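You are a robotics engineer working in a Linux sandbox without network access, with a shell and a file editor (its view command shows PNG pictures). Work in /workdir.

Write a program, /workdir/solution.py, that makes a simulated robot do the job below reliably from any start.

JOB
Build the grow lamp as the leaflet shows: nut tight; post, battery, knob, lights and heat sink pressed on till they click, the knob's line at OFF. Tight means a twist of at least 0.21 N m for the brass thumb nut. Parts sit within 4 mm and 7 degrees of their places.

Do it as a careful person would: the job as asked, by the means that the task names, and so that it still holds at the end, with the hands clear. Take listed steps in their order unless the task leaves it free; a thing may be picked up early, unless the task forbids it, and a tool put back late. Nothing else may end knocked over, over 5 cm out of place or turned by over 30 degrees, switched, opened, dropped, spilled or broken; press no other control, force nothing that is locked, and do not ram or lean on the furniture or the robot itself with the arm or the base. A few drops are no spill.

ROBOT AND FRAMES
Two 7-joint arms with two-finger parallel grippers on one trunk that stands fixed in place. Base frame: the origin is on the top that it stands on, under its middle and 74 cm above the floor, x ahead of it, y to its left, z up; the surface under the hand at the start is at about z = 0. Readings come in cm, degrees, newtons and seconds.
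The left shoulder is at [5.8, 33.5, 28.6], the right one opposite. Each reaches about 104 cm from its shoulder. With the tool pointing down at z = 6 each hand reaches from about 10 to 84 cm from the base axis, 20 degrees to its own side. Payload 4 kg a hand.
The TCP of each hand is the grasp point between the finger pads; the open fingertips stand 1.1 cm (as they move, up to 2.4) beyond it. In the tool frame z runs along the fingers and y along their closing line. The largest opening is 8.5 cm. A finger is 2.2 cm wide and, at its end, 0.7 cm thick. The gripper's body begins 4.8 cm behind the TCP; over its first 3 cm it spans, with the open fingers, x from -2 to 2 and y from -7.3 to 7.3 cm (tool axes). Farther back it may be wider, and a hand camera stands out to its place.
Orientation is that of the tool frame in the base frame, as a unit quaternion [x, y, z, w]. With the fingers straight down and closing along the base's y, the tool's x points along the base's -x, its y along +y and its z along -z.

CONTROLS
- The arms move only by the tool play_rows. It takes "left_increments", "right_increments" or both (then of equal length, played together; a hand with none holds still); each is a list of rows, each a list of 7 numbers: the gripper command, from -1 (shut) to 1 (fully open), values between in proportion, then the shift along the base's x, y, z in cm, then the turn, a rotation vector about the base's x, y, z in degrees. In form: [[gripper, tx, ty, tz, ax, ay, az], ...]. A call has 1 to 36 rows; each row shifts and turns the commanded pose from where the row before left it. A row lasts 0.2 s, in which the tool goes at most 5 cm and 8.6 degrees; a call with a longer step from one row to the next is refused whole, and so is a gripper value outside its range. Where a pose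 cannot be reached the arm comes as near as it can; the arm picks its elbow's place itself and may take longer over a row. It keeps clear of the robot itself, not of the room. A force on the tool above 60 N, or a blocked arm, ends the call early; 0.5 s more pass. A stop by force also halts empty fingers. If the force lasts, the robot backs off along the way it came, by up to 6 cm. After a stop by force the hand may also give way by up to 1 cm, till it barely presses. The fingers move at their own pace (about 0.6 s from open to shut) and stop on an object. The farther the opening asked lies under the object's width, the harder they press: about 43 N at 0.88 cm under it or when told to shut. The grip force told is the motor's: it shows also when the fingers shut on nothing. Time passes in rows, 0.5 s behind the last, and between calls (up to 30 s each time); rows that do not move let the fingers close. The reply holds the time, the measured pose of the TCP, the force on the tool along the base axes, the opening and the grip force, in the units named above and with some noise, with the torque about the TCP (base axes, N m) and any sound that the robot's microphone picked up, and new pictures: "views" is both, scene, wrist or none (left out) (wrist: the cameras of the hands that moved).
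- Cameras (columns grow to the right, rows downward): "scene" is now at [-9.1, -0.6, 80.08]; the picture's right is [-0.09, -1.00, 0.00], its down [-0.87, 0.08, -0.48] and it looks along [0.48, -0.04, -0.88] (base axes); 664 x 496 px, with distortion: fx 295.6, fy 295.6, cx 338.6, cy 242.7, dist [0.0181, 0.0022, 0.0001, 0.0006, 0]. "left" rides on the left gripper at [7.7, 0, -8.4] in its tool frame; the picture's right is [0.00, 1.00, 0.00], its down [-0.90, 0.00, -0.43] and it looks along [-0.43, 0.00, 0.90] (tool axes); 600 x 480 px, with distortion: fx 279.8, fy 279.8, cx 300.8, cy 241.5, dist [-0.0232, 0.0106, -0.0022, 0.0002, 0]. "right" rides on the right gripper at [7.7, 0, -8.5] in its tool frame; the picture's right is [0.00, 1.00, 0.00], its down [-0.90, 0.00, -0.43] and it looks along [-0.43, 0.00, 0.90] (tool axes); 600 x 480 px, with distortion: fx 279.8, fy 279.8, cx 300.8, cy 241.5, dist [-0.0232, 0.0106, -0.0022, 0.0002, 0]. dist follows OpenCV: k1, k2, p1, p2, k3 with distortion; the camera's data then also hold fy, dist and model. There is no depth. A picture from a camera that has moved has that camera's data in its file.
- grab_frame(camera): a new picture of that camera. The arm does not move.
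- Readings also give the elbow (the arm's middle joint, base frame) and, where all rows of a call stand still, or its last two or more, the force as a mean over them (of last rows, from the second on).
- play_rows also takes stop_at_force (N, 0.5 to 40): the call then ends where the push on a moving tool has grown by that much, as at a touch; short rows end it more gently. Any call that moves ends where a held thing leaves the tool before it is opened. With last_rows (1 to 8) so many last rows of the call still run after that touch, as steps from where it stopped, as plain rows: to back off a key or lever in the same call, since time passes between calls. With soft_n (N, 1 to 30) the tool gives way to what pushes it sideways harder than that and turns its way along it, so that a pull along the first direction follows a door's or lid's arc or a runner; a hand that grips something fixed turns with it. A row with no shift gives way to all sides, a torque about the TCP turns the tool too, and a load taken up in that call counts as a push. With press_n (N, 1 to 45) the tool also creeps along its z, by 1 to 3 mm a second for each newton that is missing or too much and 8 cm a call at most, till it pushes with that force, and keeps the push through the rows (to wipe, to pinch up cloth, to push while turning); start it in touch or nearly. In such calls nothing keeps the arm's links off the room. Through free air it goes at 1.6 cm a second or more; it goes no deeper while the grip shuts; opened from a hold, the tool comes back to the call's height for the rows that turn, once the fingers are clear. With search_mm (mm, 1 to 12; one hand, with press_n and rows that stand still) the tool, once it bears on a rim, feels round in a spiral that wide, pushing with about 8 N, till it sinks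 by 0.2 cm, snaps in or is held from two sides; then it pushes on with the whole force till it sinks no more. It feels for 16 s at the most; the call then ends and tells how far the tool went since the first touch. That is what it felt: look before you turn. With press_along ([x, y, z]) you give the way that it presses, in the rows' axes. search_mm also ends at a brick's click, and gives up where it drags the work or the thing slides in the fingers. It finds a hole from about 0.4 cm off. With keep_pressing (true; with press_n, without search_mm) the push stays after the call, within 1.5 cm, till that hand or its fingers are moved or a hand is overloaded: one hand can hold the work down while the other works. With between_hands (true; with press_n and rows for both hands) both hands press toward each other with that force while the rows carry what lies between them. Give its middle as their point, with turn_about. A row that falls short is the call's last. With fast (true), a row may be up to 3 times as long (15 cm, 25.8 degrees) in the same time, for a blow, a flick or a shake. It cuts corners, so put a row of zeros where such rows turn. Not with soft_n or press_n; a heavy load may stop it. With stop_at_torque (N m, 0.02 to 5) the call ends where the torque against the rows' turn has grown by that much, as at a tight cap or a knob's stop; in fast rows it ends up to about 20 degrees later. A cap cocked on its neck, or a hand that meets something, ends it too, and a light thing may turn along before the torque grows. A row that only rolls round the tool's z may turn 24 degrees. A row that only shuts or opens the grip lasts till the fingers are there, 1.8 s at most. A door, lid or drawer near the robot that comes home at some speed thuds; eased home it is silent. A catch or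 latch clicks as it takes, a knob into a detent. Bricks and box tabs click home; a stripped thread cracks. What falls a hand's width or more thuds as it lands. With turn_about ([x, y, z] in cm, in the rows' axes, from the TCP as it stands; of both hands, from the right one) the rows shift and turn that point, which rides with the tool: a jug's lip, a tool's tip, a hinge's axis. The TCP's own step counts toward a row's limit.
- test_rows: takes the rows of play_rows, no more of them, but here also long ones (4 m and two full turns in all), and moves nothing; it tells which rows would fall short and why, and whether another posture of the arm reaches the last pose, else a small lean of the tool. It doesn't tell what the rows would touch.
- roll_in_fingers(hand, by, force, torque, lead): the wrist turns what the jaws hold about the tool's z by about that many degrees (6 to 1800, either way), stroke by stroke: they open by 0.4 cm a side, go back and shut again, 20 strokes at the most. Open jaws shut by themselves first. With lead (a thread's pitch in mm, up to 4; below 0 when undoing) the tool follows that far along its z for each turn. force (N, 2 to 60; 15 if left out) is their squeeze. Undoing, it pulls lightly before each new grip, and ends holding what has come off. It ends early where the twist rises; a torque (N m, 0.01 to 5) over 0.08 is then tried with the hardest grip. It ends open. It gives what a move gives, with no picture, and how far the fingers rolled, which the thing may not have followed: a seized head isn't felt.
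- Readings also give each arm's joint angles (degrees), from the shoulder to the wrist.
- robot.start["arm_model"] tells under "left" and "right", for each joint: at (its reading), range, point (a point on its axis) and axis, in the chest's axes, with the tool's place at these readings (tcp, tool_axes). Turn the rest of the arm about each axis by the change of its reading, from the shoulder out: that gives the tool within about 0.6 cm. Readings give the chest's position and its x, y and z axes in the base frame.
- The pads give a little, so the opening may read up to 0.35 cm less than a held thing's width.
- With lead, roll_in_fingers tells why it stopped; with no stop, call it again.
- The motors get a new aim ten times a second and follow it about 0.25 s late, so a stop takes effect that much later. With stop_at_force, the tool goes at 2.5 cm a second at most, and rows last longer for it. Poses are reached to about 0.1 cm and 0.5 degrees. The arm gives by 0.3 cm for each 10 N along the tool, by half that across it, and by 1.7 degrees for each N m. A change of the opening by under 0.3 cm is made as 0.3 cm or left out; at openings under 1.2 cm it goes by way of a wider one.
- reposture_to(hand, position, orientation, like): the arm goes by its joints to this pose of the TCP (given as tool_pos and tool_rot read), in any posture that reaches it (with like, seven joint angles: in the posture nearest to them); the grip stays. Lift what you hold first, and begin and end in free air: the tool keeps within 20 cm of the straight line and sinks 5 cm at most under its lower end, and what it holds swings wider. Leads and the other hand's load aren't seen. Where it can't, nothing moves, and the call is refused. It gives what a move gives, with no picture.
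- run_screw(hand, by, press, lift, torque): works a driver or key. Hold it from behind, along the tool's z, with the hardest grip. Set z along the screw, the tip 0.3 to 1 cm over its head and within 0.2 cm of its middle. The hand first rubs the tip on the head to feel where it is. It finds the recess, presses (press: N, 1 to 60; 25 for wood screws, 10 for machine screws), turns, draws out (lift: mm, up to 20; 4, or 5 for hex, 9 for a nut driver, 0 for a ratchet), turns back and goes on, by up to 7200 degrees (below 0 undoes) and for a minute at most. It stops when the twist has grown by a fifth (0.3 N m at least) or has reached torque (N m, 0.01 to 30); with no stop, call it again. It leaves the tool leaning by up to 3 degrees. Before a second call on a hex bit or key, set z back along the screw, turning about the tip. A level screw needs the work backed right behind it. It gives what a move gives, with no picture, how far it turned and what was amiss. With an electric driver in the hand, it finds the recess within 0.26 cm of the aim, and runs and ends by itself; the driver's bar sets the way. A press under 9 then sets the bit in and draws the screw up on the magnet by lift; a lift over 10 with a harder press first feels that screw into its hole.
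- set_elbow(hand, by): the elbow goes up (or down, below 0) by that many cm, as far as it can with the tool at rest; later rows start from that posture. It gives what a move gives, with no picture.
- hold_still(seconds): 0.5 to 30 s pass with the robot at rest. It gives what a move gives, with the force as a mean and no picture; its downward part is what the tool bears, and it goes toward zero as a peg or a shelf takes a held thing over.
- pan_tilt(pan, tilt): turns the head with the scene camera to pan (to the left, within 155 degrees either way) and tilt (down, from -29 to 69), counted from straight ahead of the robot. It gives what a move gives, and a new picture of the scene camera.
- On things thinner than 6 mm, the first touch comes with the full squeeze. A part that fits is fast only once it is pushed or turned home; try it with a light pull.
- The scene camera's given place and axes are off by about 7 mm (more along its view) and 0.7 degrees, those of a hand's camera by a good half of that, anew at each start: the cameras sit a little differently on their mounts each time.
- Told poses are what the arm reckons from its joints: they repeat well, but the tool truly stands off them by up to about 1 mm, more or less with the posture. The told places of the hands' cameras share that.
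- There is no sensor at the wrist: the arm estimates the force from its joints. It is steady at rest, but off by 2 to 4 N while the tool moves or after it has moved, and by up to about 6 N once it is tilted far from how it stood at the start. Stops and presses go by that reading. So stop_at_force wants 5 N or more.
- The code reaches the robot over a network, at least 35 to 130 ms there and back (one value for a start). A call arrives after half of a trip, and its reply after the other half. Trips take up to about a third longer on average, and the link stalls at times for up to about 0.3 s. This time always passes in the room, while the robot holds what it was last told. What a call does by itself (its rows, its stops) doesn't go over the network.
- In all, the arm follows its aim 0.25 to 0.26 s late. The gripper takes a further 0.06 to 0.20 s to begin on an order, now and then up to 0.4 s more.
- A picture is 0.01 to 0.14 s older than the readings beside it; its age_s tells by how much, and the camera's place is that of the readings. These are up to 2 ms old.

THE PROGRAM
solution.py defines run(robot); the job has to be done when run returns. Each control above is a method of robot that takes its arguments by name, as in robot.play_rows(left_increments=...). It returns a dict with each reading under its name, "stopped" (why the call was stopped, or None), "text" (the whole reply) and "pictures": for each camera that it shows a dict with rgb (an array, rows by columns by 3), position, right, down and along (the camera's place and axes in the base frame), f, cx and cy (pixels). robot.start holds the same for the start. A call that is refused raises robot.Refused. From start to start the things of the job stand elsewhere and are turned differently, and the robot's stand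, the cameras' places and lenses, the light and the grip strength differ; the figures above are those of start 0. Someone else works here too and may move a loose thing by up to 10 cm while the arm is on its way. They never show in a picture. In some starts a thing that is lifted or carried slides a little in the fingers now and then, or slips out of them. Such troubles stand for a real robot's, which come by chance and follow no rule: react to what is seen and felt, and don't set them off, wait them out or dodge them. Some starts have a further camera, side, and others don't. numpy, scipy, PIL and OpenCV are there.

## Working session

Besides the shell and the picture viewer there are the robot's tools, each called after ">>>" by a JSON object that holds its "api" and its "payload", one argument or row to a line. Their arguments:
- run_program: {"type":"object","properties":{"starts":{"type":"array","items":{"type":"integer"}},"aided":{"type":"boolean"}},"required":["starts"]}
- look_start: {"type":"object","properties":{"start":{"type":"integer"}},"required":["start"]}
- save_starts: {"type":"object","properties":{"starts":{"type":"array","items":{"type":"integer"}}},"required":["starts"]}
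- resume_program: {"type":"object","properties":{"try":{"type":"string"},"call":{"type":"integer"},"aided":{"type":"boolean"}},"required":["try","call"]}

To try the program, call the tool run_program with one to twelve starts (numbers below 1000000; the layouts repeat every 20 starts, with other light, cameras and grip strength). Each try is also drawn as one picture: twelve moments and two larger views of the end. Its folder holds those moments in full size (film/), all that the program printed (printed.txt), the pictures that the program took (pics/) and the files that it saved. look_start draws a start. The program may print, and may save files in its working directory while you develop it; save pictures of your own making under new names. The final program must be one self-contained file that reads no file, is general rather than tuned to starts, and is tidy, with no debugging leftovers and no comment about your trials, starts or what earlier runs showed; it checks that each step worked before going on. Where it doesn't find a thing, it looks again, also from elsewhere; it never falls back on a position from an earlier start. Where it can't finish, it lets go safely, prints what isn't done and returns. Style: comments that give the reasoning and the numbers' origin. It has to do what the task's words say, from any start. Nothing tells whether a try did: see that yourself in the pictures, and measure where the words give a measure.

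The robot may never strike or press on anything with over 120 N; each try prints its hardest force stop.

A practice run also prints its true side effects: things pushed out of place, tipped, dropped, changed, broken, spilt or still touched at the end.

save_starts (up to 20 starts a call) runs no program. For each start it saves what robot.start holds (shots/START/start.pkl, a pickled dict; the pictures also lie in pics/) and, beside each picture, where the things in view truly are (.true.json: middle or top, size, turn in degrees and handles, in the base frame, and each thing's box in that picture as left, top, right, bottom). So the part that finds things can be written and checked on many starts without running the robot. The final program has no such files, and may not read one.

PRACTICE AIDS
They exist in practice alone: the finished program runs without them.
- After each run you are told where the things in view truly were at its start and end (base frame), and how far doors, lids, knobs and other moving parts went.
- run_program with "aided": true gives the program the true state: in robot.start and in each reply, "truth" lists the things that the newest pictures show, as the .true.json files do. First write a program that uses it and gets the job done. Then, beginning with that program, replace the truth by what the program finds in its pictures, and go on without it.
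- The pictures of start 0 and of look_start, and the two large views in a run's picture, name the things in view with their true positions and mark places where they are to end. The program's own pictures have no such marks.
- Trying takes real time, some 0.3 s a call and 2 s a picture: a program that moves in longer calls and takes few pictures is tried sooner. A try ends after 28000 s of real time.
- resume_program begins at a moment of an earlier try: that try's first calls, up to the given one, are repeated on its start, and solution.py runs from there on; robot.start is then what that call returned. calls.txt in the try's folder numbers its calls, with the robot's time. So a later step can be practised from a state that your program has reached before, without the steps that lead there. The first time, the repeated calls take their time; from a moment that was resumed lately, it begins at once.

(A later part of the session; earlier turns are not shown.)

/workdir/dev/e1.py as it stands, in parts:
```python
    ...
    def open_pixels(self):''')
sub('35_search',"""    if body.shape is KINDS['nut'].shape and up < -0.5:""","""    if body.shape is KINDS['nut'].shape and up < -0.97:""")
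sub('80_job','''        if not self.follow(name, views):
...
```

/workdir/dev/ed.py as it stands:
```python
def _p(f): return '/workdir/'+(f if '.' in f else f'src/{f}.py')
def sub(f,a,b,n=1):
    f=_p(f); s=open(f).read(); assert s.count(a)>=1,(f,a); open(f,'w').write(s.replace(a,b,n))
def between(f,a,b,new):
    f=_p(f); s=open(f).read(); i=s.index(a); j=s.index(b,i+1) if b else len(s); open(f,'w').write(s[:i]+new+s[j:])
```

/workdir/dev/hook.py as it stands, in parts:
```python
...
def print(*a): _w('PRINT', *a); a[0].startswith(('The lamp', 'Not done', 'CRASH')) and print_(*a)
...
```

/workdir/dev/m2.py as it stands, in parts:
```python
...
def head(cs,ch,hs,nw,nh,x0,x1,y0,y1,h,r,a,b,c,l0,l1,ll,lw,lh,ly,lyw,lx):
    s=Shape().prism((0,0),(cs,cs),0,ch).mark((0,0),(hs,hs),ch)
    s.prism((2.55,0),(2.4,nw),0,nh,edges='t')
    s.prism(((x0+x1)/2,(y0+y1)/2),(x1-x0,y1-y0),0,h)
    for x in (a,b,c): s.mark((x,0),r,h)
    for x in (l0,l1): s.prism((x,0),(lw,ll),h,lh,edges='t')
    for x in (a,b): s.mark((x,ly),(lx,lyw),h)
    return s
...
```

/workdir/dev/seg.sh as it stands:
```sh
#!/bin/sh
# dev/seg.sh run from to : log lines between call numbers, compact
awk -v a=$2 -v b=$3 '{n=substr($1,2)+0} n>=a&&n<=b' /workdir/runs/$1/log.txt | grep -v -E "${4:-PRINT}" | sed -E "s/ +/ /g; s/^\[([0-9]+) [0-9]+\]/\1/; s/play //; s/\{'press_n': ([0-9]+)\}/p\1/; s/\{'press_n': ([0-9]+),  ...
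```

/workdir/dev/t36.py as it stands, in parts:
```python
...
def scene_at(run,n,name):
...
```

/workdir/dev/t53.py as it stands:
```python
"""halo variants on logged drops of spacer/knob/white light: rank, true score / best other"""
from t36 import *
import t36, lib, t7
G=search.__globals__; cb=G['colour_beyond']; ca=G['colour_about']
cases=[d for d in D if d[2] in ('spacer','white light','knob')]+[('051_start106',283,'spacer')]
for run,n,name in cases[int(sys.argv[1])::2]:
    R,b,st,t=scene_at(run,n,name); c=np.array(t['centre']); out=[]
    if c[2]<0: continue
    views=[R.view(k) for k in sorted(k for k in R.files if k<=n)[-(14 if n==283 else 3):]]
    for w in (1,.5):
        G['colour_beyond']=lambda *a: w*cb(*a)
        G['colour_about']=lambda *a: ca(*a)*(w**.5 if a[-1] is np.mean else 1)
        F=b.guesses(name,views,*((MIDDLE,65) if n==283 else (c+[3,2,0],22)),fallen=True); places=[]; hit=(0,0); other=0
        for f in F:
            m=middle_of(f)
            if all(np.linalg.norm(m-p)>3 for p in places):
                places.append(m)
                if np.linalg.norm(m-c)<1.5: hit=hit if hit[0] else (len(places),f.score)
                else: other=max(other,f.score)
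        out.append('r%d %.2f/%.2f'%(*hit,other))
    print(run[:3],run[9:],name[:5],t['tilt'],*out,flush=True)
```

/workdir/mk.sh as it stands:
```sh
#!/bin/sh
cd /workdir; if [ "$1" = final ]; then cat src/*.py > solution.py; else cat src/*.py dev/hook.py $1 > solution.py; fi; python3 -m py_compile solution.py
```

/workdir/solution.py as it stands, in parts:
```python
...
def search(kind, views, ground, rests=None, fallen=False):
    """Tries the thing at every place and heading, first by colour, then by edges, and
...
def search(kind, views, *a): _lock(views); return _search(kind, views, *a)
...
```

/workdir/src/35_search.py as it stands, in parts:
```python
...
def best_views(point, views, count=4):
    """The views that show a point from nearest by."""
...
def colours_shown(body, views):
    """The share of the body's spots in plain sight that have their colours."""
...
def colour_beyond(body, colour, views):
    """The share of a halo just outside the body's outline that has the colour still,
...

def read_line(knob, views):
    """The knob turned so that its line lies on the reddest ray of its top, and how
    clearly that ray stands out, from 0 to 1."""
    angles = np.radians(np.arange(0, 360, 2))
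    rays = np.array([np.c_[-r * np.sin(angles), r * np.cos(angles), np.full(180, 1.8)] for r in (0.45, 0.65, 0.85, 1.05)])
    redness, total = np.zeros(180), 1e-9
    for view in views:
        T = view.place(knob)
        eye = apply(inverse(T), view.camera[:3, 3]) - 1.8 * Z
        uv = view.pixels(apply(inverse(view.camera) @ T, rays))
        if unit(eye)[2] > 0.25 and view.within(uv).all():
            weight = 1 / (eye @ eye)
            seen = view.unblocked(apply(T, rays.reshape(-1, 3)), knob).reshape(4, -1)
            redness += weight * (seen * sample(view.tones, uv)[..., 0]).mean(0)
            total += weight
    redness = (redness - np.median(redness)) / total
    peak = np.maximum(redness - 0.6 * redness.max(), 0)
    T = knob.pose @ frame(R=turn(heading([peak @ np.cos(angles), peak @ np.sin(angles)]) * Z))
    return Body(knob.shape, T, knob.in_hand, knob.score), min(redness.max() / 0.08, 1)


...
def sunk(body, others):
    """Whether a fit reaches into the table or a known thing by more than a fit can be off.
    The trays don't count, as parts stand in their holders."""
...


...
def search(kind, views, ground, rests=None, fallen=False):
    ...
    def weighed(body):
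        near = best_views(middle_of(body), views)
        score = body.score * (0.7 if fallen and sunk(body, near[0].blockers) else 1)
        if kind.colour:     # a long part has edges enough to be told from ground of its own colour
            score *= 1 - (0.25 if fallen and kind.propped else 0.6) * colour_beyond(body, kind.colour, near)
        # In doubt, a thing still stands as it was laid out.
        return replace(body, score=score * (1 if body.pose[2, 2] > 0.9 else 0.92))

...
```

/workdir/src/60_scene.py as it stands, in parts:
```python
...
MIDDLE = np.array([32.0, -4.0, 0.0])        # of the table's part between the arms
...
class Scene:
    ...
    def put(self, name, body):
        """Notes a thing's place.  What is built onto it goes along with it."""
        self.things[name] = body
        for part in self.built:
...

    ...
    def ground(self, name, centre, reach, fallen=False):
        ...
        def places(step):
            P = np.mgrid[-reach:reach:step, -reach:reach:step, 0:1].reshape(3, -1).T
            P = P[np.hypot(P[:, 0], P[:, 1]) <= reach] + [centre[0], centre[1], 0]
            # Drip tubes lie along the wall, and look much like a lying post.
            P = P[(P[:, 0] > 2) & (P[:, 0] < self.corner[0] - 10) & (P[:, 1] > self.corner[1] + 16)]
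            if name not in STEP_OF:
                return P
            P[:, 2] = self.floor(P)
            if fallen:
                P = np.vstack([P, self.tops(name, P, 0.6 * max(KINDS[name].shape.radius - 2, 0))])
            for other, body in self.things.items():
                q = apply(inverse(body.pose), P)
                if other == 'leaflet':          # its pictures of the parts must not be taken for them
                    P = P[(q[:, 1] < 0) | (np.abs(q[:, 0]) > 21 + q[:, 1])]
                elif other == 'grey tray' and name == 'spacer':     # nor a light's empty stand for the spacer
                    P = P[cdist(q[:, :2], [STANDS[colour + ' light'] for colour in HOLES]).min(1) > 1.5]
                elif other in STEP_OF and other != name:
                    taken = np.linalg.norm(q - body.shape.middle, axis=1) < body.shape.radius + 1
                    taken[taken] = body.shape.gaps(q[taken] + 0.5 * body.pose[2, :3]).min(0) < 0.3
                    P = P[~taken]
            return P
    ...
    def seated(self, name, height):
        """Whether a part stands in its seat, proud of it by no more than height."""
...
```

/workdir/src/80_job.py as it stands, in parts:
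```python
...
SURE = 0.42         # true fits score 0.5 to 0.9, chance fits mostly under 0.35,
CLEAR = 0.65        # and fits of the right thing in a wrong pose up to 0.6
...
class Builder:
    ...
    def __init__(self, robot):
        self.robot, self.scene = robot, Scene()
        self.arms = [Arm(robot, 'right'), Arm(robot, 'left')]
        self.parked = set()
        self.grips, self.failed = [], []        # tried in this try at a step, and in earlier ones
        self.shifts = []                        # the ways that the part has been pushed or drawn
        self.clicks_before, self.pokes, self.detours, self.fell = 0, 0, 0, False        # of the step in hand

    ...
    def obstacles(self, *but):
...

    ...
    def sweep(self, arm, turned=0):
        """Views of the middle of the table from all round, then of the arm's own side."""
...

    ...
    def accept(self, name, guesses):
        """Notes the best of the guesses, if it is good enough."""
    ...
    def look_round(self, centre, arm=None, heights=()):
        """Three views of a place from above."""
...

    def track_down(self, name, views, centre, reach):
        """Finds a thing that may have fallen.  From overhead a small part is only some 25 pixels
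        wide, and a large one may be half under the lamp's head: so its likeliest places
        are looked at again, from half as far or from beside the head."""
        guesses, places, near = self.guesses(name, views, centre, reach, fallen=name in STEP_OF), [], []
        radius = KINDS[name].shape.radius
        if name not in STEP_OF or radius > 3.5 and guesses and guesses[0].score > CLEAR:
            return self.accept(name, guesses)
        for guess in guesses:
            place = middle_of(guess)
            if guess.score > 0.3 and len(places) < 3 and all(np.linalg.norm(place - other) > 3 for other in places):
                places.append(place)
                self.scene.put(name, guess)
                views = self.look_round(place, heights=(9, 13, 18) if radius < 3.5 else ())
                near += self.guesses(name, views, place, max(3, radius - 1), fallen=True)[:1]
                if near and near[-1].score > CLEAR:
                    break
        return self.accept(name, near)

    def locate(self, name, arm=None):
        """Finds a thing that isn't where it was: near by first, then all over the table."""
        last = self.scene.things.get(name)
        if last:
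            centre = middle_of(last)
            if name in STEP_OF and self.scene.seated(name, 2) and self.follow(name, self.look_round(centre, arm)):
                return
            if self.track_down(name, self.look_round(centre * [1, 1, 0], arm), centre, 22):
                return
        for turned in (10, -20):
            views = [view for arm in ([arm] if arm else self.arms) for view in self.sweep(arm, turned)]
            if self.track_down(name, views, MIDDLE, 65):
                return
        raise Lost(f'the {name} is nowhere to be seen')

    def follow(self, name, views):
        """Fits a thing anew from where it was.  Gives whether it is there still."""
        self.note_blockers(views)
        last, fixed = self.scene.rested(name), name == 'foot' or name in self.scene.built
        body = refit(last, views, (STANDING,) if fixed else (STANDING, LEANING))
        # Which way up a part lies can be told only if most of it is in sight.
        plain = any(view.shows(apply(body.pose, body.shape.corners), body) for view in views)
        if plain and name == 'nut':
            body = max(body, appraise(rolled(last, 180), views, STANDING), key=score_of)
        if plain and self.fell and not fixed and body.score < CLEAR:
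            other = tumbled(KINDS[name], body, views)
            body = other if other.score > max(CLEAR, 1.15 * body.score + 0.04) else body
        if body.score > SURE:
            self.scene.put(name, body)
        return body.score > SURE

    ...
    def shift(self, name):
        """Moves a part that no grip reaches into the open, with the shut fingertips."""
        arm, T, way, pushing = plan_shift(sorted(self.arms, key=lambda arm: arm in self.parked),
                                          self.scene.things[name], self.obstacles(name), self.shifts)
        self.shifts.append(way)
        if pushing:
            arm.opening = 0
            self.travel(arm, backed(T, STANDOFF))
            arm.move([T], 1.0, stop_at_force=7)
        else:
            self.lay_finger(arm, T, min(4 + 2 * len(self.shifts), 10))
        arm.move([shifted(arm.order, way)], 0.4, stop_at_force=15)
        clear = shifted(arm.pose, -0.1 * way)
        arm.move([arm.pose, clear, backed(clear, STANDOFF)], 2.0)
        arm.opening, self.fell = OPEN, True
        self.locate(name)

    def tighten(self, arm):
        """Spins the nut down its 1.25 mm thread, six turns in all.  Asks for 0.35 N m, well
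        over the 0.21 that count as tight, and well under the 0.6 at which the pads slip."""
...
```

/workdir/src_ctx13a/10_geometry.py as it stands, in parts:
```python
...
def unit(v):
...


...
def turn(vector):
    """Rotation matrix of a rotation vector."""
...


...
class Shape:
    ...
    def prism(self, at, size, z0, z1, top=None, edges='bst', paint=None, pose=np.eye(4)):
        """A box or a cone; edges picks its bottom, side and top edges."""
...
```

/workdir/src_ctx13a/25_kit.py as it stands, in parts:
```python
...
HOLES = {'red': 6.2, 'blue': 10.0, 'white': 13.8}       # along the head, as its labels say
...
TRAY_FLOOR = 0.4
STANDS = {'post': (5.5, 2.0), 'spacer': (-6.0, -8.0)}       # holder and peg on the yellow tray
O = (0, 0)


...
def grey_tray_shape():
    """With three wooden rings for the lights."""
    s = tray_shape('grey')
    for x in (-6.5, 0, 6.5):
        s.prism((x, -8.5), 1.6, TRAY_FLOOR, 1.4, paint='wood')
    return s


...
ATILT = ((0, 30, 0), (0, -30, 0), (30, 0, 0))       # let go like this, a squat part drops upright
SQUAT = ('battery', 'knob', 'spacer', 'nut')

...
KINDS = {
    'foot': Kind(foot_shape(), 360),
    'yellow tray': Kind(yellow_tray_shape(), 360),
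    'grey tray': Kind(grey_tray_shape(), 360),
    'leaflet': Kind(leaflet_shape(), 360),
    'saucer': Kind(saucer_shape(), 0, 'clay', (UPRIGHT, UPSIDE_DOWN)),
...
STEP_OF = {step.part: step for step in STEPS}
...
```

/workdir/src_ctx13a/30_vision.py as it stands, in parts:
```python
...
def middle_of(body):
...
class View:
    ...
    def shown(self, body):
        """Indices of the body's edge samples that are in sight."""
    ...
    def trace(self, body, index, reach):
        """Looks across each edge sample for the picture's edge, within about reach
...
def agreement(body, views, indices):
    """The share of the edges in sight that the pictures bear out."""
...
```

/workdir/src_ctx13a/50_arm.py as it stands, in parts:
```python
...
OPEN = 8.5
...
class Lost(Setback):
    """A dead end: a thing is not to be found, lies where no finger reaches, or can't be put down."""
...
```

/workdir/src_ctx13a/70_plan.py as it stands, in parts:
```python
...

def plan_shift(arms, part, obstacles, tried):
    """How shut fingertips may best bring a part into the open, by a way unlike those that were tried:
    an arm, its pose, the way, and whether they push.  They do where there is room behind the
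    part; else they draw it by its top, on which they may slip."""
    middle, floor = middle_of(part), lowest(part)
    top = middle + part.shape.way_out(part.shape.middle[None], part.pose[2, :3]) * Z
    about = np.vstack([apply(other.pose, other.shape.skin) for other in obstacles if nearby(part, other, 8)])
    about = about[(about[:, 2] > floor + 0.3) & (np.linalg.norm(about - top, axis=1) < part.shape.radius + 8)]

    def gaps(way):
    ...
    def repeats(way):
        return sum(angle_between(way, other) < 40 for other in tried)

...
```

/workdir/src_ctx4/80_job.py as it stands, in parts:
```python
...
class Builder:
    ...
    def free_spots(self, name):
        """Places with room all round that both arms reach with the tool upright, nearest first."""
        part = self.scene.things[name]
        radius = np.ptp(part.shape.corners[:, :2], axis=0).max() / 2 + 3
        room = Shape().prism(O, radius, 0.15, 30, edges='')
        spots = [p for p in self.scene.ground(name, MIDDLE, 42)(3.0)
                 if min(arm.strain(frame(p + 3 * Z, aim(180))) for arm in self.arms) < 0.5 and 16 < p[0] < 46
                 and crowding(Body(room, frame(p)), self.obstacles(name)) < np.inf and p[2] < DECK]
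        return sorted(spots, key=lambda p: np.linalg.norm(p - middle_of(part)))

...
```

```bash
cd /workdir/dev; python3 - <<'E'
from ed import *
sub('25_kit','''on the yellow tray
O = ''','''on the yellow tray
LIGHT_STANDS = ((-6.5, -8.5), (0, -8.5), (6.5, -8.5))       # on the grey one
O = ''')
sub('25_kit','''    for x in (-6.5, 0, 6.5):
        s.prism((x, -8.5), 1.6,''','''    for stand in LIGHT_STANDS:
        s.prism(stand, 1.6,''')
sub('60_scene',"[STANDS[colour + ' light'] for colour in HOLES]","LIGHT_STANDS")
E
(timeout 570 python3 t53.py 0 > /tmp/a0.txt 2>&1 &) ; timeout 570 python3 t53.py 1 > /tmp/a1.txt 2>&1; cat /tmp/a0.txt /tmp/a1.txt | sort -k3
```

```text
032 52 knob 0 r1 0.79/0.24 r1 0.79/0.25
051 110 knob 0 r1 0.80/0.00 r1 0.80/0.00
051 111 knob 0 r1 0.81/0.00 r1 0.81/0.23
038 65 knob 0 r1 0.81/0.33 r1 0.81/0.36
042 81 knob 180 r1 0.69/0.23 r1 0.69/0.24
042 80 knob 180 r1 0.70/0.00 r1 0.70/0.00
038 66 knob 180 r1 0.72/0.00 r1 0.72/0.00
042 83 knob 90 r1 0.58/0.23 r1 0.58/0.32
032 53 knob 90 r1 0.64/0.24 r1 0.64/0.25
032 43 space 0 r1 0.40/0.36 r1 0.59/0.43
032 48 space 0 r1 0.48/0.34 r1 0.48/0.44
038 61 space 0 r1 0.58/0.38 r1 0.72/0.48
051 111 space 0 r1 0.79/0.32 r1 0.82/0.39
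051 105 space 0 r1 0.80/0.33 r1 0.80/0.38
042 88 space 0 r1 0.83/0.36 r1 0.84/0.42
032 45 space 0 r1 0.83/0.36 r1 0.84/0.55
032 46 space 0 r1 0.83/0.41 r1 0.84/0.49
038 60 space 0 r1 0.85/0.30 r1 0.85/0.37
038 62 space 180 r1 0.73/0.31 r1 0.81/0.39
051 106 space 90 r1 0.40/0.27 r1 0.56/0.33
032 42 space 90 r1 0.51/0.33 r0 0.00/0.44
042 80 space 90 r3 0.29/0.38 r3 0.34/0.42
038 66 white 0 r1 0.53/0.35 r1 0.68/0.36
042 88 white 0 r1 0.78/0.39 r1 0.82/0.40
051 107 white 180 r1 0.61/0.41 r1 0.64/0.36
042 81 white 60 r1 0.52/0.27 r1 0.58/0.30
032 52 white 60 r1 0.54/0.41 r1 0.59/0.42
038 61 white 60 r1 0.61/0.39 r1 0.68/0.43
042 82 white 90 r1 0.66/0.33 r1 0.71/0.35
032 45 white 90 r1 0.74/0.21 r1 0.75/0.22
```

```bash
cd /workdir/dev; python3 - <<'E'
from ed import *
sub('35_search','''        if kind.colour:     # a long part has edges enough to be told from ground of its own colour
            score *= 1 - (0.25 if fallen and kind.propped else 0.6) * colour_beyond(body, kind.colour, near)
''','''        if kind.colour:     # a part that fell may well lie on ground of its own colour
            score *= 1 - (0.4 if fallen else 0.6) * colour_beyond(body, kind.colour, near)
''')
between('80_job','    def track_down(','    def follow(','''    def track_down(self, name, views, centre, reach):
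        """Guesses at a thing that may have fallen.  From overhead a small part is only some 25
        pixels wide, and a large one may be half under the lamp's head: so its likeliest places
        are looked at again, from half as far or from beside the head."""
        guesses, places, near = self.guesses(name, views, centre, reach, fallen=name in STEP_OF), [], []
        radius = KINDS[name].shape.radius
        if name not in STEP_OF or radius > 3.5 and guesses and guesses[0].score > CLEAR:
            return guesses[:1]
        for guess in guesses:
            place = middle_of(guess)
            if guess.score > 0.3 and len(places) < 3 and all(np.linalg.norm(place - other) > 3 for other in places):
                places.append(place)
                self.scene.put(name, guess)
                views = self.look_round(place, heights=(9, 13, 18) if radius < 3.5 else ())
                near += self.guesses(name, views, place, max(3, radius - 1), fallen=True)[:1]
                if near and near[-1].score > CLEAR:
                    break
        return near

    def locate(self, name, arm=None):
        """Finds a thing that isn't where it was: near by first, and while that leaves a doubt,
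        all over the table."""
        last, guesses = self.scene.things.get(name), []
        if last:
            centre = middle_of(last)
            if name in STEP_OF and self.scene.seated(name, 2) and self.follow(name, self.look_round(centre, arm)):
                return
            guesses = self.track_down(name, self.look_round(centre * [1, 1, 0], arm), centre, 22)
        for turned, enough in ((10, (SURE + CLEAR) / 2), (-20, SURE)):
            if not any(guess.score > enough for guess in guesses):
                views = [view for arm in ([arm] if arm else self.arms) for view in self.sweep(arm, turned)]
                guesses += self.track_down(name, views, MIDDLE, 65)
        if not self.accept(name, guesses):
            raise Lost(f'the {name} is nowhere to be seen')

''')
sub('80_job','''        arm, T, way, pushing = plan_shift(sorted(self.arms, key=lambda arm: arm in self.parked),
                                          self.scene.things[name], self.obstacles(name), self.shifts)
''','''        part = self.scene.things[name]
        arm, T, way, pushing = plan_shift(sorted(self.arms, key=lambda arm: arm in self.parked),
                                          part, self.obstacles(name), self.shifts)
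''')
sub('80_job','''        arm.opening, self.fell = OPEN, True
        self.locate(name)
''','''        arm.opening, self.fell = OPEN, True
        self.locate(name)
        if (middle_of(self.scene.things[name]) - middle_of(part)) @ unit(way) > 1:
            self.shifts[-1] = -way      # it went along, so the way to shun is the way back
''')
sub('80_job',"# the ways that the part has been pushed or drawn","# the ways in which the part had better not be pushed or drawn")
sub('70_plan',"by a way unlike those that were tried:","by a way unlike the shunned ones:")
sub('70_plan',"def plan_shift(arms, part, obstacles, tried):","def plan_shift(arms, part, obstacles, shunned):")
sub('70_plan',"for other in tried)","for other in shunned)")
E
cd ..; grep -n "229 \|230 \|223 \|224 " runs/051_start108/calls.txt | head -4; python3 -c "
import pickle; pickle.dump([('051_start108',224,'red light'),('051_start106',230,'spacer')],open('/workdir/dev/resume.pkl','wb'))"; ./mk.sh dev/resume.py
```

```text
223:223 751.9 s play_rows
224:224 752.9 s play_rows
229:229 764.6 s play_rows
230:230 765.4 s play_rows
```

>>> {"api": "resume_program", "payload": {
  "try": "051_start106",
  "call": 230,
  "aided": true
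}}

```text
start 106: the program ran to its end; ended at 1371 s after 217 calls; force stops 0; side effects: none; picture: runs/052_start106/film.png
truly, at the start (base frame, cm): lamp foot middle [30.2, -8.3, 2.3], turned -4.0 degrees; clay saucer middle [35.5, 32.1, 1.4], turned -87.0 degrees; white lamp head middle [37.5, -30.9, 1.4], turned -90.0 degrees; black spacer middle [20.4, 32.9, 0.8], turned -87.0 degrees; green battery middle [21.0, 20.0, 1.8], turned -87.0 degrees; timer knob middle [26.6, 32.7, 1.3], turned -87.0 degrees; square lamp post middle [30.9, 21.9, 8.7], turned -87.0 degrees; brass thumb nut middle [20.7, 26.9, 1.1], turned -87.0 degrees; red plug-in light middle [21.5, -24.5, 1.5], turned -90.0 degrees; blue plug-in light middle [19.2, -38.5, 1.5], turned -85.0 degrees; white plug-in light middle [24.6, -46.5, 1.1], turned 131.0 degrees; black heat sink middle [29.2, -31.0, 1.6], turned -90.0 degrees; grow lamp leaflet middle [56.3, -3.2, 13.3], turned -91.0 degrees; grey lamp tray middle [30.0, -31.0, 0.7], turned -90.0 degrees; yellow lamp tray middle [28.7, 27.3, 1.7], turned -87.0 degrees; tube plug middle [49.3, -62.0, 0.7], turned 90.0 degrees
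truly, at the end (base frame, cm): lamp foot middle [30.2, -8.3, 2.3], turned -4.0 degrees; clay saucer middle [31.8, -6.5, 2.2], turned -76.0 degrees; white lamp head middle [29.3, -5.7, 14.5], turned -3.0 degrees; black spacer middle [21.9, -5.3, 16.2], turned -106.0 degrees; green battery middle [22.4, -12.0, 2.6], turned -4.0 degrees; timer knob middle [38.4, -13.1, 2.1], turned -3.0 degrees; square lamp post middle [21.9, -5.3, 9.5], turned 87.0 degrees; brass thumb nut middle [20.7, 26.9, 1.1], turned -87.0 degrees; red plug-in light middle [21.5, -24.5, 1.5], turned -90.0 degrees; blue plug-in light middle [19.2, -38.5, 1.5], turned -85.0 degrees; white plug-in light middle [24.6, -46.5, 1.1], turned 131.0 degrees; black heat sink middle [28.8, -27.4, 1.6], turned -90.0 degrees; blue towel middle [21.9, 52.0, 2.0], its own corners [[20.0, 52.3, 0.1], [13.5, 47.8, 1.2], [30.0, 46.6, 1.5], [36.3, 48.4, 0.1]], 21% lying open; grey lamp tray middle [30.0, -31.0, 0.7], turned -90.0 degrees; grow lamp leaflet middle [56.3, -3.2, 13.3], turned -91.0 degrees; yellow lamp tray middle [28.7, 27.3, 1.7], turned -87.0 degrees
The lamp: step done
```

>>> {"api": "resume_program", "payload": {
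  "try": "051_start108",
  "call": 224,
  "aided": true
}}

```text
start 108: the program ran to its end; ended at 1219 s after 123 calls; force stops 0; side effects: none; picture: runs/053_start108/film.png
truly, at the start (base frame, cm): lamp foot middle [37.8, 1.2, 2.3], turned -108.0 degrees; clay saucer middle [41.0, 37.9, 1.4], turned -89.0 degrees; white lamp head middle [42.5, -25.9, 1.4], turned -90.0 degrees; black spacer middle [26.0, 39.2, 0.8], turned -89.0 degrees; green battery middle [26.1, 26.2, 1.8], turned -89.0 degrees; timer knob middle [32.2, 38.8, 1.3], turned -89.0 degrees; square lamp post middle [36.1, 27.8, 8.7], turned -89.0 degrees; brass thumb nut middle [26.0, 33.2, 1.1], turned -89.0 degrees; red plug-in light middle [30.2, -16.4, 1.5], turned -28.0 degrees; blue plug-in light middle [26.5, -26.0, 1.5], turned -90.0 degrees; white plug-in light middle [31.5, -35.9, 1.5], turned 106.0 degrees; black heat sink middle [34.2, -26.0, 1.6], turned -90.0 degrees; grow lamp leaflet middle [61.0, 2.2, 13.3], turned -90.0 degrees; yellow lamp tray middle [34.0, 33.3, 1.7], turned -89.0 degrees; grey lamp tray middle [35.0, -26.0, 0.7], turned -90.0 degrees; blue towel middle [26.9, 57.0, 2.0], its own corners [[25.0, 57.3, 0.1], [18.5, 52.8, 1.2], [35.0, 51.6, 1.5], [41.3, 53.4, 0.1]], 21% lying open
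truly, at the end (base frame, cm): lamp foot middle [37.5, 1.1, 2.3], turned -110.0 degrees; clay saucer middle [38.9, -1.0, 2.2], turned 71.0 degrees; white lamp head middle [40.2, 1.3, 14.7], turned -110.0 degrees; black spacer middle [42.8, 8.3, 16.1], turned -95.0 degrees; green battery middle [36.1, 9.6, 2.6], turned -111.0 degrees; timer knob middle [30.6, -5.4, 2.1], turned -110.0 degrees; square lamp post middle [42.7, 8.2, 9.5], turned 70.0 degrees; brass thumb nut middle [42.7, 8.2, 17.2], turned 11.0 degrees; red plug-in light middle [40.6, 2.4, 15.2], turned -120.0 degrees; blue plug-in light middle [26.5, -26.0, 1.5], turned -90.0 degrees; white plug-in light middle [31.5, -35.9, 1.5], turned 106.0 degrees; black heat sink middle [34.2, -26.0, 1.6], turned -90.0 degrees; grow lamp leaflet middle [61.0, 2.2, 13.3], turned -90.0 degrees; blue towel middle [26.9, 57.0, 2.0], its own corners [[25.0, 57.3, 0.1], [18.5, 52.8, 1.2], [35.0, 51.6, 1.5], [41.3, 53.4, 0.1]], 21% lying open; grey lamp tray middle [35.0, -26.0, 0.7], turned -90.0 degrees; yellow lamp tray middle [34.1, 33.3, 1.7], turned -89.0 degrees
The lamp: step done
```

```bash
cd /workdir; rm -rf src_ctx13b; cp -r src src_ctx13b; sh dev/seg.sh 052_start106 0 400 'PRINT|press_n|MOVE ENDED| ok |held|repo' 140 | head -40; echo; sh dev/seg.sh 053_start108 0 400 'PRINT|press_n|MOVE ENDED| ok |held|repo|search' 140 | head -30; python3 - <<'E'
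import pickle
for run,nm in (('052_start106','black heat sink'),('053_start108','lamp foot')):
    L=pickle.load(open(f'/workdir/runs/{run}/log.pkl','rb')); last=None
    for n,(m,k,r) in enumerate(L):
        for t in r.get('truth') or []:
            if t['name']==nm:
                if last is None or (t['centre'],t['yaw'])!=last[1]: print(run,'after',last and last[0],'at',n,t['centre'],t['yaw'])
                last=(n,(t['centre'],t['yaw']))
E
```

```text
0 RESUME 051_start106 230 spacer 0.024494897427830533
6 search spacer 3 [24.32 14.09 1.05] y0.4 t90.1 s0.44 | [24.17 14.09 1.04] y-180.0 t90.0 s0.44 T[24.2 13.3 1.1] y-176 t90
14 search spacer 3 [23.69 14.1 0.89] y-179.2 t90.0 s0.32 | [25.65 14.16 0.8] y-178.5 t90.2 s0.29 T[24.2 13.3 1.1] y-176 t90
20 search spacer 3 [38.02 14.88 1.07] y-177.2 t90.1 s0.30 | [41.26 15.03 1.12] y-177.2 t90.1 s0.29 T[24.2 13.3 1.1] y-176 t90
26 search spacer 3 [32.75 14.49 1.1] y178.4 t100.0 s0.40 | [37.78 14.87 1.11] y-176.5 t90.1 s0.32 T[24.2 13.3 1.1] y-176 t90
65 search spacer 14 [24.34 13.25 1.] y-176.2 t90.0 s0.45 | [24.35 13.25 1.02] y4.3 t90.0 s0.41 T[24.2 13.3 1.1] y-176 t90
73 search spacer 3 [24.41 13.23 1.03] y5.0 t90.0 s0.39 | [25.19 13.38 1.04] y-161.2 t89.9 s0.28 T[24.2 13.3 1.1] y-176 t90
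79 search spacer 3 [30.95 -26.19 3.2] y-92.4 t90.0 s0.36 | [29.21 -26.2 3.22] y-96.5 t90.0 s0.36 T[24.2 13.3 1.1] y-176 t90
85 search spacer 3 [30.79 -35.78 3.42] y94.3 t98.3 s0.44 | [30.92 -35.54 3.33] y-91.5 t89.9 s0.34 T[24.2 13.3 1.1] y-176 t90
85 == PLAN spacer right DETOUR cost 4.8 slant 38 open 4.0
89 again spacer T[24.2 13.3 1.1] y-176 t90 cpu 112 mb 396
89 == NOGRIP spacer
89 == PUSH again right [30.62 -38.42 4.76] slant 10 [-0.76 4.33 0.]
99 search spacer 3 [31.47 -23.16 1.45] y88.6 t90.0 s0.40 | [31.46 -23.51 1.48] y-91.3 t90.0 s0.40 T[24.2 13.3 1.1] y-176 t90
105 search spacer 3 [30.94 -22.35 1.78] y-88.2 t90.1 s0.36 | [28.76 -22.27 1.42] y88.3 t90.1 s0.35 T[24.2 13.3 1.1] y-176 t90
111 search spacer 3 [44.12 -35.78 1.07] y91.5 t90.0 s0.42 | [44.11 -37.47 1.09] y90.7 t90.0 s0.40 T[24.2 13.3 1.1] y-176 t90
117 search spacer 3 [44.11 -40.5 1.15] y91.9 t90.0 s0.43 | [44.14 -39.47 1.42] y89.0 t90.0 s0.40 T[24.2 13.3 1.1] y-176 t90
150 search spacer 14 [26.83 -22.31 1.62] y-86.3 t90.1 s0.44 | [24.35 13.23 1.06] y-176.4 t90.0 s0.44 T[24.2 13.3 1.1] y-176 t90
156 search spacer 3 [26.84 -22.3 1.53] y88.9 t89.7 s0.39 | [26.86 -24.31 1.44] y89.8 t89.9 s0.34 T[24.2 13.3 1.1] y-176 t90
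162 search spacer 3 [24.39 13.24 1.08] y-175.2 t90.0 s0.45 | [24.39 13.24 1.06] y4.5 t89.9 s0.41 T[24.2 13.3 1.1] y-176 t90
168 search spacer 3 [28.09 -22.24 1.46] y97.2 t103.6 s0.42 | [28.18 -22.31 1.69] y93.2 t89.9 s0.34 T[24.2 13.3 1.1] y-176 t90
168 again spacer T[24.2 13.3 1.1] y-176 t90 cpu 233 mb 401
168 == PLAN spacer right DETOUR cost 1.7 slant 0 open 3.1
185 again spacer T[23.1 7.9 1.1] y130 t90 cpu 237 mb 401
185 == PLAN spacer right DETOUR cost 4.1 slant 30 open 4.0
199 again spacer T[23.1 7.9 0.4] y-3 t0 cpu 238 mb 401
199 == PLAN spacer right direct cost 1.5 slant 0 open 4.0
210 lined [21.93 -5.3 18.22]
217 misfit [0.04 0. 0.01 0.]
217 DONE spacer T[21.9 -5.3 16.2] y-106 t2 cpu 242 mb 401

0 RESUME 051_start108 224 red light 0.055373191879913554
12 == NOGRIP red light
12 == DRAG again left [49.55 0. 5.11] slant 0 [-0.69 -3.94 0.]
32 again red light T[49.9 -0.9 1.2] y93 t60 cpu 136 mb 192
32 == NOGRIP red light
32 == DRAG again left [49.67 -1.3 5.11] slant 0 [-2. -3.46 0.]
52 again red light T[49.7 -1.3 1.2] y101 t61 cpu 252 mb 192
52 == NOGRIP red light
52 == DRAG again left [49.84 -1.71 5.11] slant 0 [0.69 -3.94 0.]
71 again red light T[49.0 -3.7 1.3] y-137 t90 cpu 368 mb 192
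71 == NOGRIP red light
71 == PUSH again left [48.51 -1.16 2.72] slant 0 [0.76 -4.33 0.]
88 again red light T[47.5 -7.0 1.3] y-166 t90 cpu 444 mb 192
88 == PLAN red light right DETOUR cost 8.3 slant 47 open 4.4
104 again red light T[29.0 14.0 1.1] y-27 t0 cpu 453 mb 192
104 == PLAN red light right direct cost 0.9 slant 0 open 4.4
115 lined [40.5 2.43 17.73]
123 misfit [0.07 -0.01 0.02 0.]
123 DONE red light T[40.6 2.4 15.2] y-120 t0 cpu 456 mb 192
052_start106 after None at 0 [29.2, -31.0, 1.6] -90.0
052_start106 after 91 at 92 [28.8, -27.4, 1.6] -90.0
053_start108 after None at 0 [37.9, 1.2, 2.3] -108.0
053_start108 after 39 at 40 [37.5, 1.1, 2.3] -110.0
```

```bash
cd /workdir/dev; cat > t54.py <<'E'
"""features of true and false candidates for small fallen parts"""
from t36 import *
def weakest(body,views):
    found,sought=np.zeros((2,2)),np.zeros((2,2)); ws=[]
    for view in views:
        index=view.shown(body)
        if len(index):
            _,across,off,strength,length=view.trace(body,index,1.2)
            share=(across@turn(0*Z)[:2,:2]@np.array([np.cos(np.radians(np.arange(0,180,15))),np.sin(np.radians(np.arange(0,180,15)))]))**4*length[:,None]
            f=(strength*np.exp(-(off/1.2)**2/2))@share; s=share.sum(0); k=np.argmin((f+1)/(s+2)); ws.append((f[k],s[k]))
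    ws=np.array(ws or [(0,0)]); return ws[:,0].sum()/(ws[:,1].sum()+3)
out=[]
def note(tag,b,name,views,F,c):
    places=[]
    for f in F:
        m=middle_of(f)
        if all(np.linalg.norm(m-p)>1.5 for p in places) and len(places)<5:
            places.append(m); vs=best_views(m,views)
            e=agreement(f,vs,[v.shown(f) for v in vs])
            out.append((tag,name,np.linalg.norm(m-c)<.7,f.score,e,weakest(f,vs),colours_shown(f,vs),colour_beyond(f,KINDS[name].colour,vs),m))
k=int(sys.argv[1])
R0,b,st,t=scene_at('051_start106',230,'spacer'); R=Run('052_start106'); R.arms=R0.arms; c=np.array([24.2,13.3,1.1]); fs=sorted(R.files)
for n,p,reach in [(6,(22.9,-6.9),22),(14,(24.3,14),3),(20,(39,15),3),(26,(33,14.5),3),(73,(24.3,13.2),3),(79,(31,-26),3),(85,(31,-35.6),3),(162,(24.3,13.2),3)][k::2]:
    views=[R.view(j) for j in [j for j in fs if j<=n][-3:]]; note(f'n{n}',b,'spacer',views,b.guesses('spacer',views,np.r_[p,0],reach,fallen=True),c)
for run,n,name in [d for d in D if d[2] in ('spacer','white light','nut')][k::2]:
    R,b,st,t=scene_at(run,n,name); c=np.array(t['centre'])
    if c[2]<0: continue
    views=[R.view(j) for j in sorted(j for j in R.files if j<=n)[-3:]]
    note(run,b,name,views,b.guesses(name,views,c+[3,2,0],22,fallen=True),c); pickle.dump(out,open(f'/tmp/feat{k}.pkl','wb'))
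E
(timeout 560 python3 t54.py 0 > /tmp/a0.txt 2>&1 &) ; timeout 560 python3 t54.py 1 > /tmp/a1.txt 2>&1; sleep 5; cat /tmp/a0.txt /tmp/a1.txt | tail -5
python3 - <<'E'
import pickle,numpy as np
F=sum((pickle.load(open(f'/tmp/feat{k}.pkl','rb')) for k in (0,1)),[])
T=[f for f in F if f[2]]; N=[f for f in F if not f[2]]
print(len(T),len(N))
for f in sorted(T,key=lambda f:f[3])[:12]: print('T',f[0][-8:],f[1][:5],*['%.2f'%x for x in f[3:8]])
for f in sorted(N,key=lambda f:-f[3])[:14]: print('F',f[0][-8:],f[1][:5],*['%.2f'%x for x in f[3:8]],f[8].round())
E
```

```text
35 157
T n14 space 0.39 0.72 0.53 0.96 1.00
T n73 space 0.39 0.71 0.58 0.93 0.93
T n162 space 0.45 0.77 0.64 1.00 0.92
T _start48 space 0.48 0.51 0.36 0.89 0.00
T start106 space 0.50 0.78 0.63 0.98 0.73
T _start43 space 0.52 0.78 0.71 0.99 0.82
T _start81 white 0.56 0.72 0.61 0.94 0.33
T _start52 white 0.58 0.77 0.73 0.81 0.25
T _start42 space 0.59 0.83 0.77 1.00 0.55
T _start68 nut 0.62 0.89 0.88 0.54 0.15
T _start66 white 0.63 0.83 0.75 1.00 0.60
T start107 white 0.63 0.74 0.70 1.00 0.17
F _start46 space 0.47 0.62 0.10 1.00 0.45 [13. 33.  1.]
F n6 space 0.45 0.64 0.18 1.00 0.57 [24. 14.  1.]
F _start61 space 0.45 0.63 0.05 0.98 0.56 [41.  5.  2.]
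F _start46 space 0.43 0.58 0.13 1.00 0.50 [14. 31.  1.]
F start107 white 0.43 0.48 0.45 0.89 0.15 [17. -8.  4.]
F start208 nut 0.42 0.56 0.52 0.88 0.50 [26. 33.  1.]
F _start61 white 0.42 0.60 0.42 0.72 0.27 [ 21. -24.   1.]
F _start52 white 0.41 0.54 0.29 0.73 0.05 [32. -2.  2.]
F _start43 space 0.41 0.58 0.03 0.88 0.50 [36.  0.  2.]
F _start80 space 0.41 0.57 0.08 0.75 0.27 [45. 16.  1.]
F _start42 space 0.41 0.63 0.15 0.85 0.59 [40. -6.  2.]
F n26 space 0.40 0.52 0.29 1.00 0.46 [33. 14.  1.]
F _start88 space 0.40 0.57 0.10 0.88 0.40 [46. 21.  1.]
F _start88 white 0.40 0.49 0.41 0.84 0.10 [24. -4.  4.]
```

```bash
cd /workdir/dev; python3 - <<'E'
import pickle,numpy as np
F=sum((pickle.load(open(f'/tmp/feat{k}.pkl','rb')) for k in (0,1)),[])
for w,p,r0 in ((.4,0,1),(.4,.5,.8),(.3,.5,.8),(.2,.5,.8),(.2,1,.75),(.25,1,.7),(.1,1,.75)):
    s=np.array([f[3]/(1-.4*f[7])*(1-w*f[7])*min(1,f[5]/f[4]/r0)**p for f in F]); t=np.array([f[2] for f in F])
    print(w,p,r0,np.sort(s[t])[:7].round(2),np.sort(s[~t])[::-1][:8].round(2))
E
```

```text
0.4 0 1 [0.39 0.39 0.45 0.48 0.5  0.52 0.56] [0.47 0.45 0.45 0.43 0.43 0.42 0.42 0.41]
0.4 0.5 0.8 [0.37 0.39 0.45 0.45 0.5  0.52 0.56] [0.43 0.42 0.4  0.39 0.36 0.35 0.35 0.34]
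0.3 0.5 0.8 [0.44 0.45 0.45 0.51 0.56 0.58 0.59] [0.45 0.44 0.41 0.4  0.38 0.37 0.36 0.36]
0.2 0.5 0.8 [0.45 0.5  0.51 0.58 0.6  0.61 0.61] [0.47 0.44 0.42 0.41 0.41 0.38 0.37 0.36]
0.2 1 0.75 [0.46 0.51 0.51 0.58 0.6  0.61 0.61] [0.47 0.44 0.42 0.41 0.4  0.37 0.37 0.36]
0.25 1 0.7 [0.48 0.48 0.48 0.54 0.58 0.59 0.6 ] [0.46 0.44 0.44 0.41 0.41 0.37 0.37 0.36]
0.1 1 0.75 [0.46 0.57 0.58 0.62 0.62 0.64 0.65] [0.5  0.45 0.43 0.43 0.41 0.38 0.38 0.37]
```

```bash
cd /workdir/dev; python3 - <<'E'
from ed import *
sub('35_search','''def read_line(''','''def evenness(body, views):
    """How well the pictures bear out the body's edges of the worst direction, against all of them:
    over 0.7 for a true fit, and under 0.3 for one that lies along a strip and could slide on."""
    indices, worst = [view.shown(body) for view in views], np.array([0.0, 3.0])
    for view, index in zip(views, indices):
        if len(index):
            _, across, offset, strength, length = view.trace(body, index, 1.2)
            sought = length[:, None] * np.cos(np.arctan2(*across.T)[:, None] - np.radians(range(0, 180, 15))) ** 4
            sums = np.array([(strength * np.exp(-(offset / 1.2) ** 2 / 2)) @ sought, sought.sum(0)])
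            worst += sums[:, np.argmin((sums[0] + 1) / (sums[1] + 2))]
    return worst[0] / worst[1] / (agreement(body, views, indices) + 1e-9)


def read_line(''')
sub('35_search','''        score = body.score * (0.7 if fallen and sunk(body, near[0].blockers) else 1)
''','''        score = body.score * (0.7 if fallen and sunk(body, near[0].blockers) else 1)
        if fallen and shape.radius < SMALL:
            score *= min(evenness(body, near) / 0.7, 1)
''')
sub('35_search',"(0.4 if fallen else 0.6)","(0.25 if fallen else 0.6)")
sub('80_job',"radius > 3.5 and","radius > SMALL and")
sub('80_job',"if radius < 3.5 else","if radius < SMALL else")
sub('25_kit',"SQUAT = (","SMALL = 3.5         # the battery's radius is under this, the saucer's over\nSQUAT = (")
E
sed -n 146,156p ../src/25_kit.py; python3 -c "
from lib import *
print({k:round(v.shape.radius,2) for k,v in KINDS.items()})"
cat > t55.sh <<'E'
python3 t36.py 0 2 > /tmp/a0.txt 2>&1 &
python3 t36.py 1 2 > /tmp/a1.txt 2>&1
wait; sort -n /tmp/a0.txt /tmp/a1.txt | grep -v " ok "; cat /tmp/a0.txt /tmp/a1.txt | grep -c " ok "
E
sh t55.sh
```

```text
UPRIGHT, UPSIDE_DOWN, ON_SIDE, ON_END = (0, 0, 0), (180, 0, 0), (90, 0, 0), (0, 90, 0)
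ON_STEM = (59, 0, 0)        # a light on the rims of its cap and its stem
ON_EDGE = (ON_END, (0, -90, 0), ON_SIDE)
ATILT = ((0, 30, 0), (0, -30, 0), (30, 0, 0))       # let go like this, a squat part drops upright
SMALL = 3.5         # the battery's radius is under this, the saucer's over
SQUAT = ('battery', 'knob', 'spacer', 'nut')


@dataclass(eq=False)
{'foot': np.float64(13.45), 'yellow tray': np.float64(18.9), 'grey tray': np.float64(18.84), 'leaflet': np.float64(25.78), 'saucer': np.float64(4.03), 'battery': np.float64(3.19), 'knob': np.float64(1.66), 'post': np.float64(8.4), 'head': np.float64(9.15), 'spacer': np.float64(1.17), 'nut': np.float64(1.66), 'red light': np.float64(1.7), 'blue light': np.float64(1.7), 'white light': np.float64(1.7), 'heat sink': np.float64(6.69)}
Still running in the background as job /tmp/bash_jobs.1000/c22eb5698378 (pid 31681).
```

```bash
tail -n +12 /tmp/bash_jobs.1000/c22eb5698378/stdout | cut -c1-120
```

```text
{'foot': np.float64(13.45), 'yellow tray': np.float64(18.9), 'grey tray': np.float64(18.84), 'leaflet': np.float64(25.78
6 BAD heat sink r1 s0.52/0.34 t180/180 d0.2 29s
17 BAD spacer r1 s0.48/0.32 t0/0 d0.0 8s
24 BAD nut r1 s0.71/0.06 t0/34 d0.4 14s
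35 BAD red light r1 s0.50/0.00 t180/180 d0.1 5s
36 BAD white light r1 s0.69/0.44 t0/60 d0.4 16s
41 BAD red light r1 s0.52/0.14 t180/180 d0.1 8s
42 BAD blue light r1 s0.67/0.00 t59/90 d0.3 11s
55 BAD spacer r1 s0.48/0.29 t116/90 d0.5 14s
61 BAD red light r1 s0.45/0.00 t180/180 d0.4 5s
84 BAD heat sink r1 s0.62/0.39 t0/1 d0.6 38s
86 BAD nut r2 s0.12/0.46 t0/0 d0.0 15s
88 BAD heat sink r1 s0.52/0.36 t1/0 d0.1 41s
117 BAD heat sink r1 s0.54/0.30 t180/179 d0.3 30s
105
```

```bash
cd /workdir; ./mk.sh final; rm -rf src_ctx13c; cp -r src src_ctx13c; cp solution.py dev/solution_054.py; awk 'length>125{print FILENAME": "FNR": "length}' solution.py; python3 -m pyflakes solution.py 2>&1 | head; python3 - <<'E'
import ast,re
s=open('/workdir/solution.py').read(); t=ast.parse(s)
names=[n.name for n in ast.walk(t) if isinstance(n,(ast.FunctionDef,ast.ClassDef))]+[x.id for n in t.body if isinstance(n,ast.Assign) for tt in n.targets for x in ast.walk(tt) if isinstance(x,ast.Name)]
print([n for n in names if len(re.findall(r'\b'+n+r'\b',s))<2], len(s.splitlines()))
print([l for l in s.splitlines() if re.search(r'truth|aided|debug|TODO|open\(|trial|start \d',l)])
E
head -30 solution.py
```

```text
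python3.13: No module named pyflakes
[] 2429
['def in_the_open(arm, T, obstacles):', '            if not self.creep(arm, in_the_open(arm, arm.order, obstacles)):', '            if arm.move(plan_route(arm, in_the_open(arm, T, obstacles), obstacles, walls), 3.0 if arm.held else 4.5):']
"""Builds the grow lamp in the leaflet's order: saucer, battery, knob, post, head, spacer,
nut, the three lights and the heat sink.

Every thing is known by a model of its edges and colours, which is fitted to the pictures
of the hands' cameras.  The cameras are first calibrated on the lamp's foot.  Each part is
then taken in a grip that suits both ends of its way, measured in the fingers, lined up over
its seat by sight, and pressed in by feel.  A step counts as done when the click was heard,
or the nut's twist felt, and a picture shows the part in its seat.  A part that was moved or
fell is looked for, stood up again if need be, and tried anew.
"""

import itertools
import math
from dataclasses import dataclass, replace
from functools import cached_property, lru_cache

import cv2
import numpy as np
from scipy.ndimage import maximum_filter
from scipy.spatial.distance import cdist
from scipy.spatial.transform import Rotation

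# ---------------------------------------------------------------- geometry
# Lengths are in cm and angles in degrees.  A pose is a 4 x 4 matrix.

X, Y, Z = np.eye(3)
DOWN = np.diag([-1.0, 1.0, -1.0])       # fingers down, camera towards the robot


def unit(v):
```

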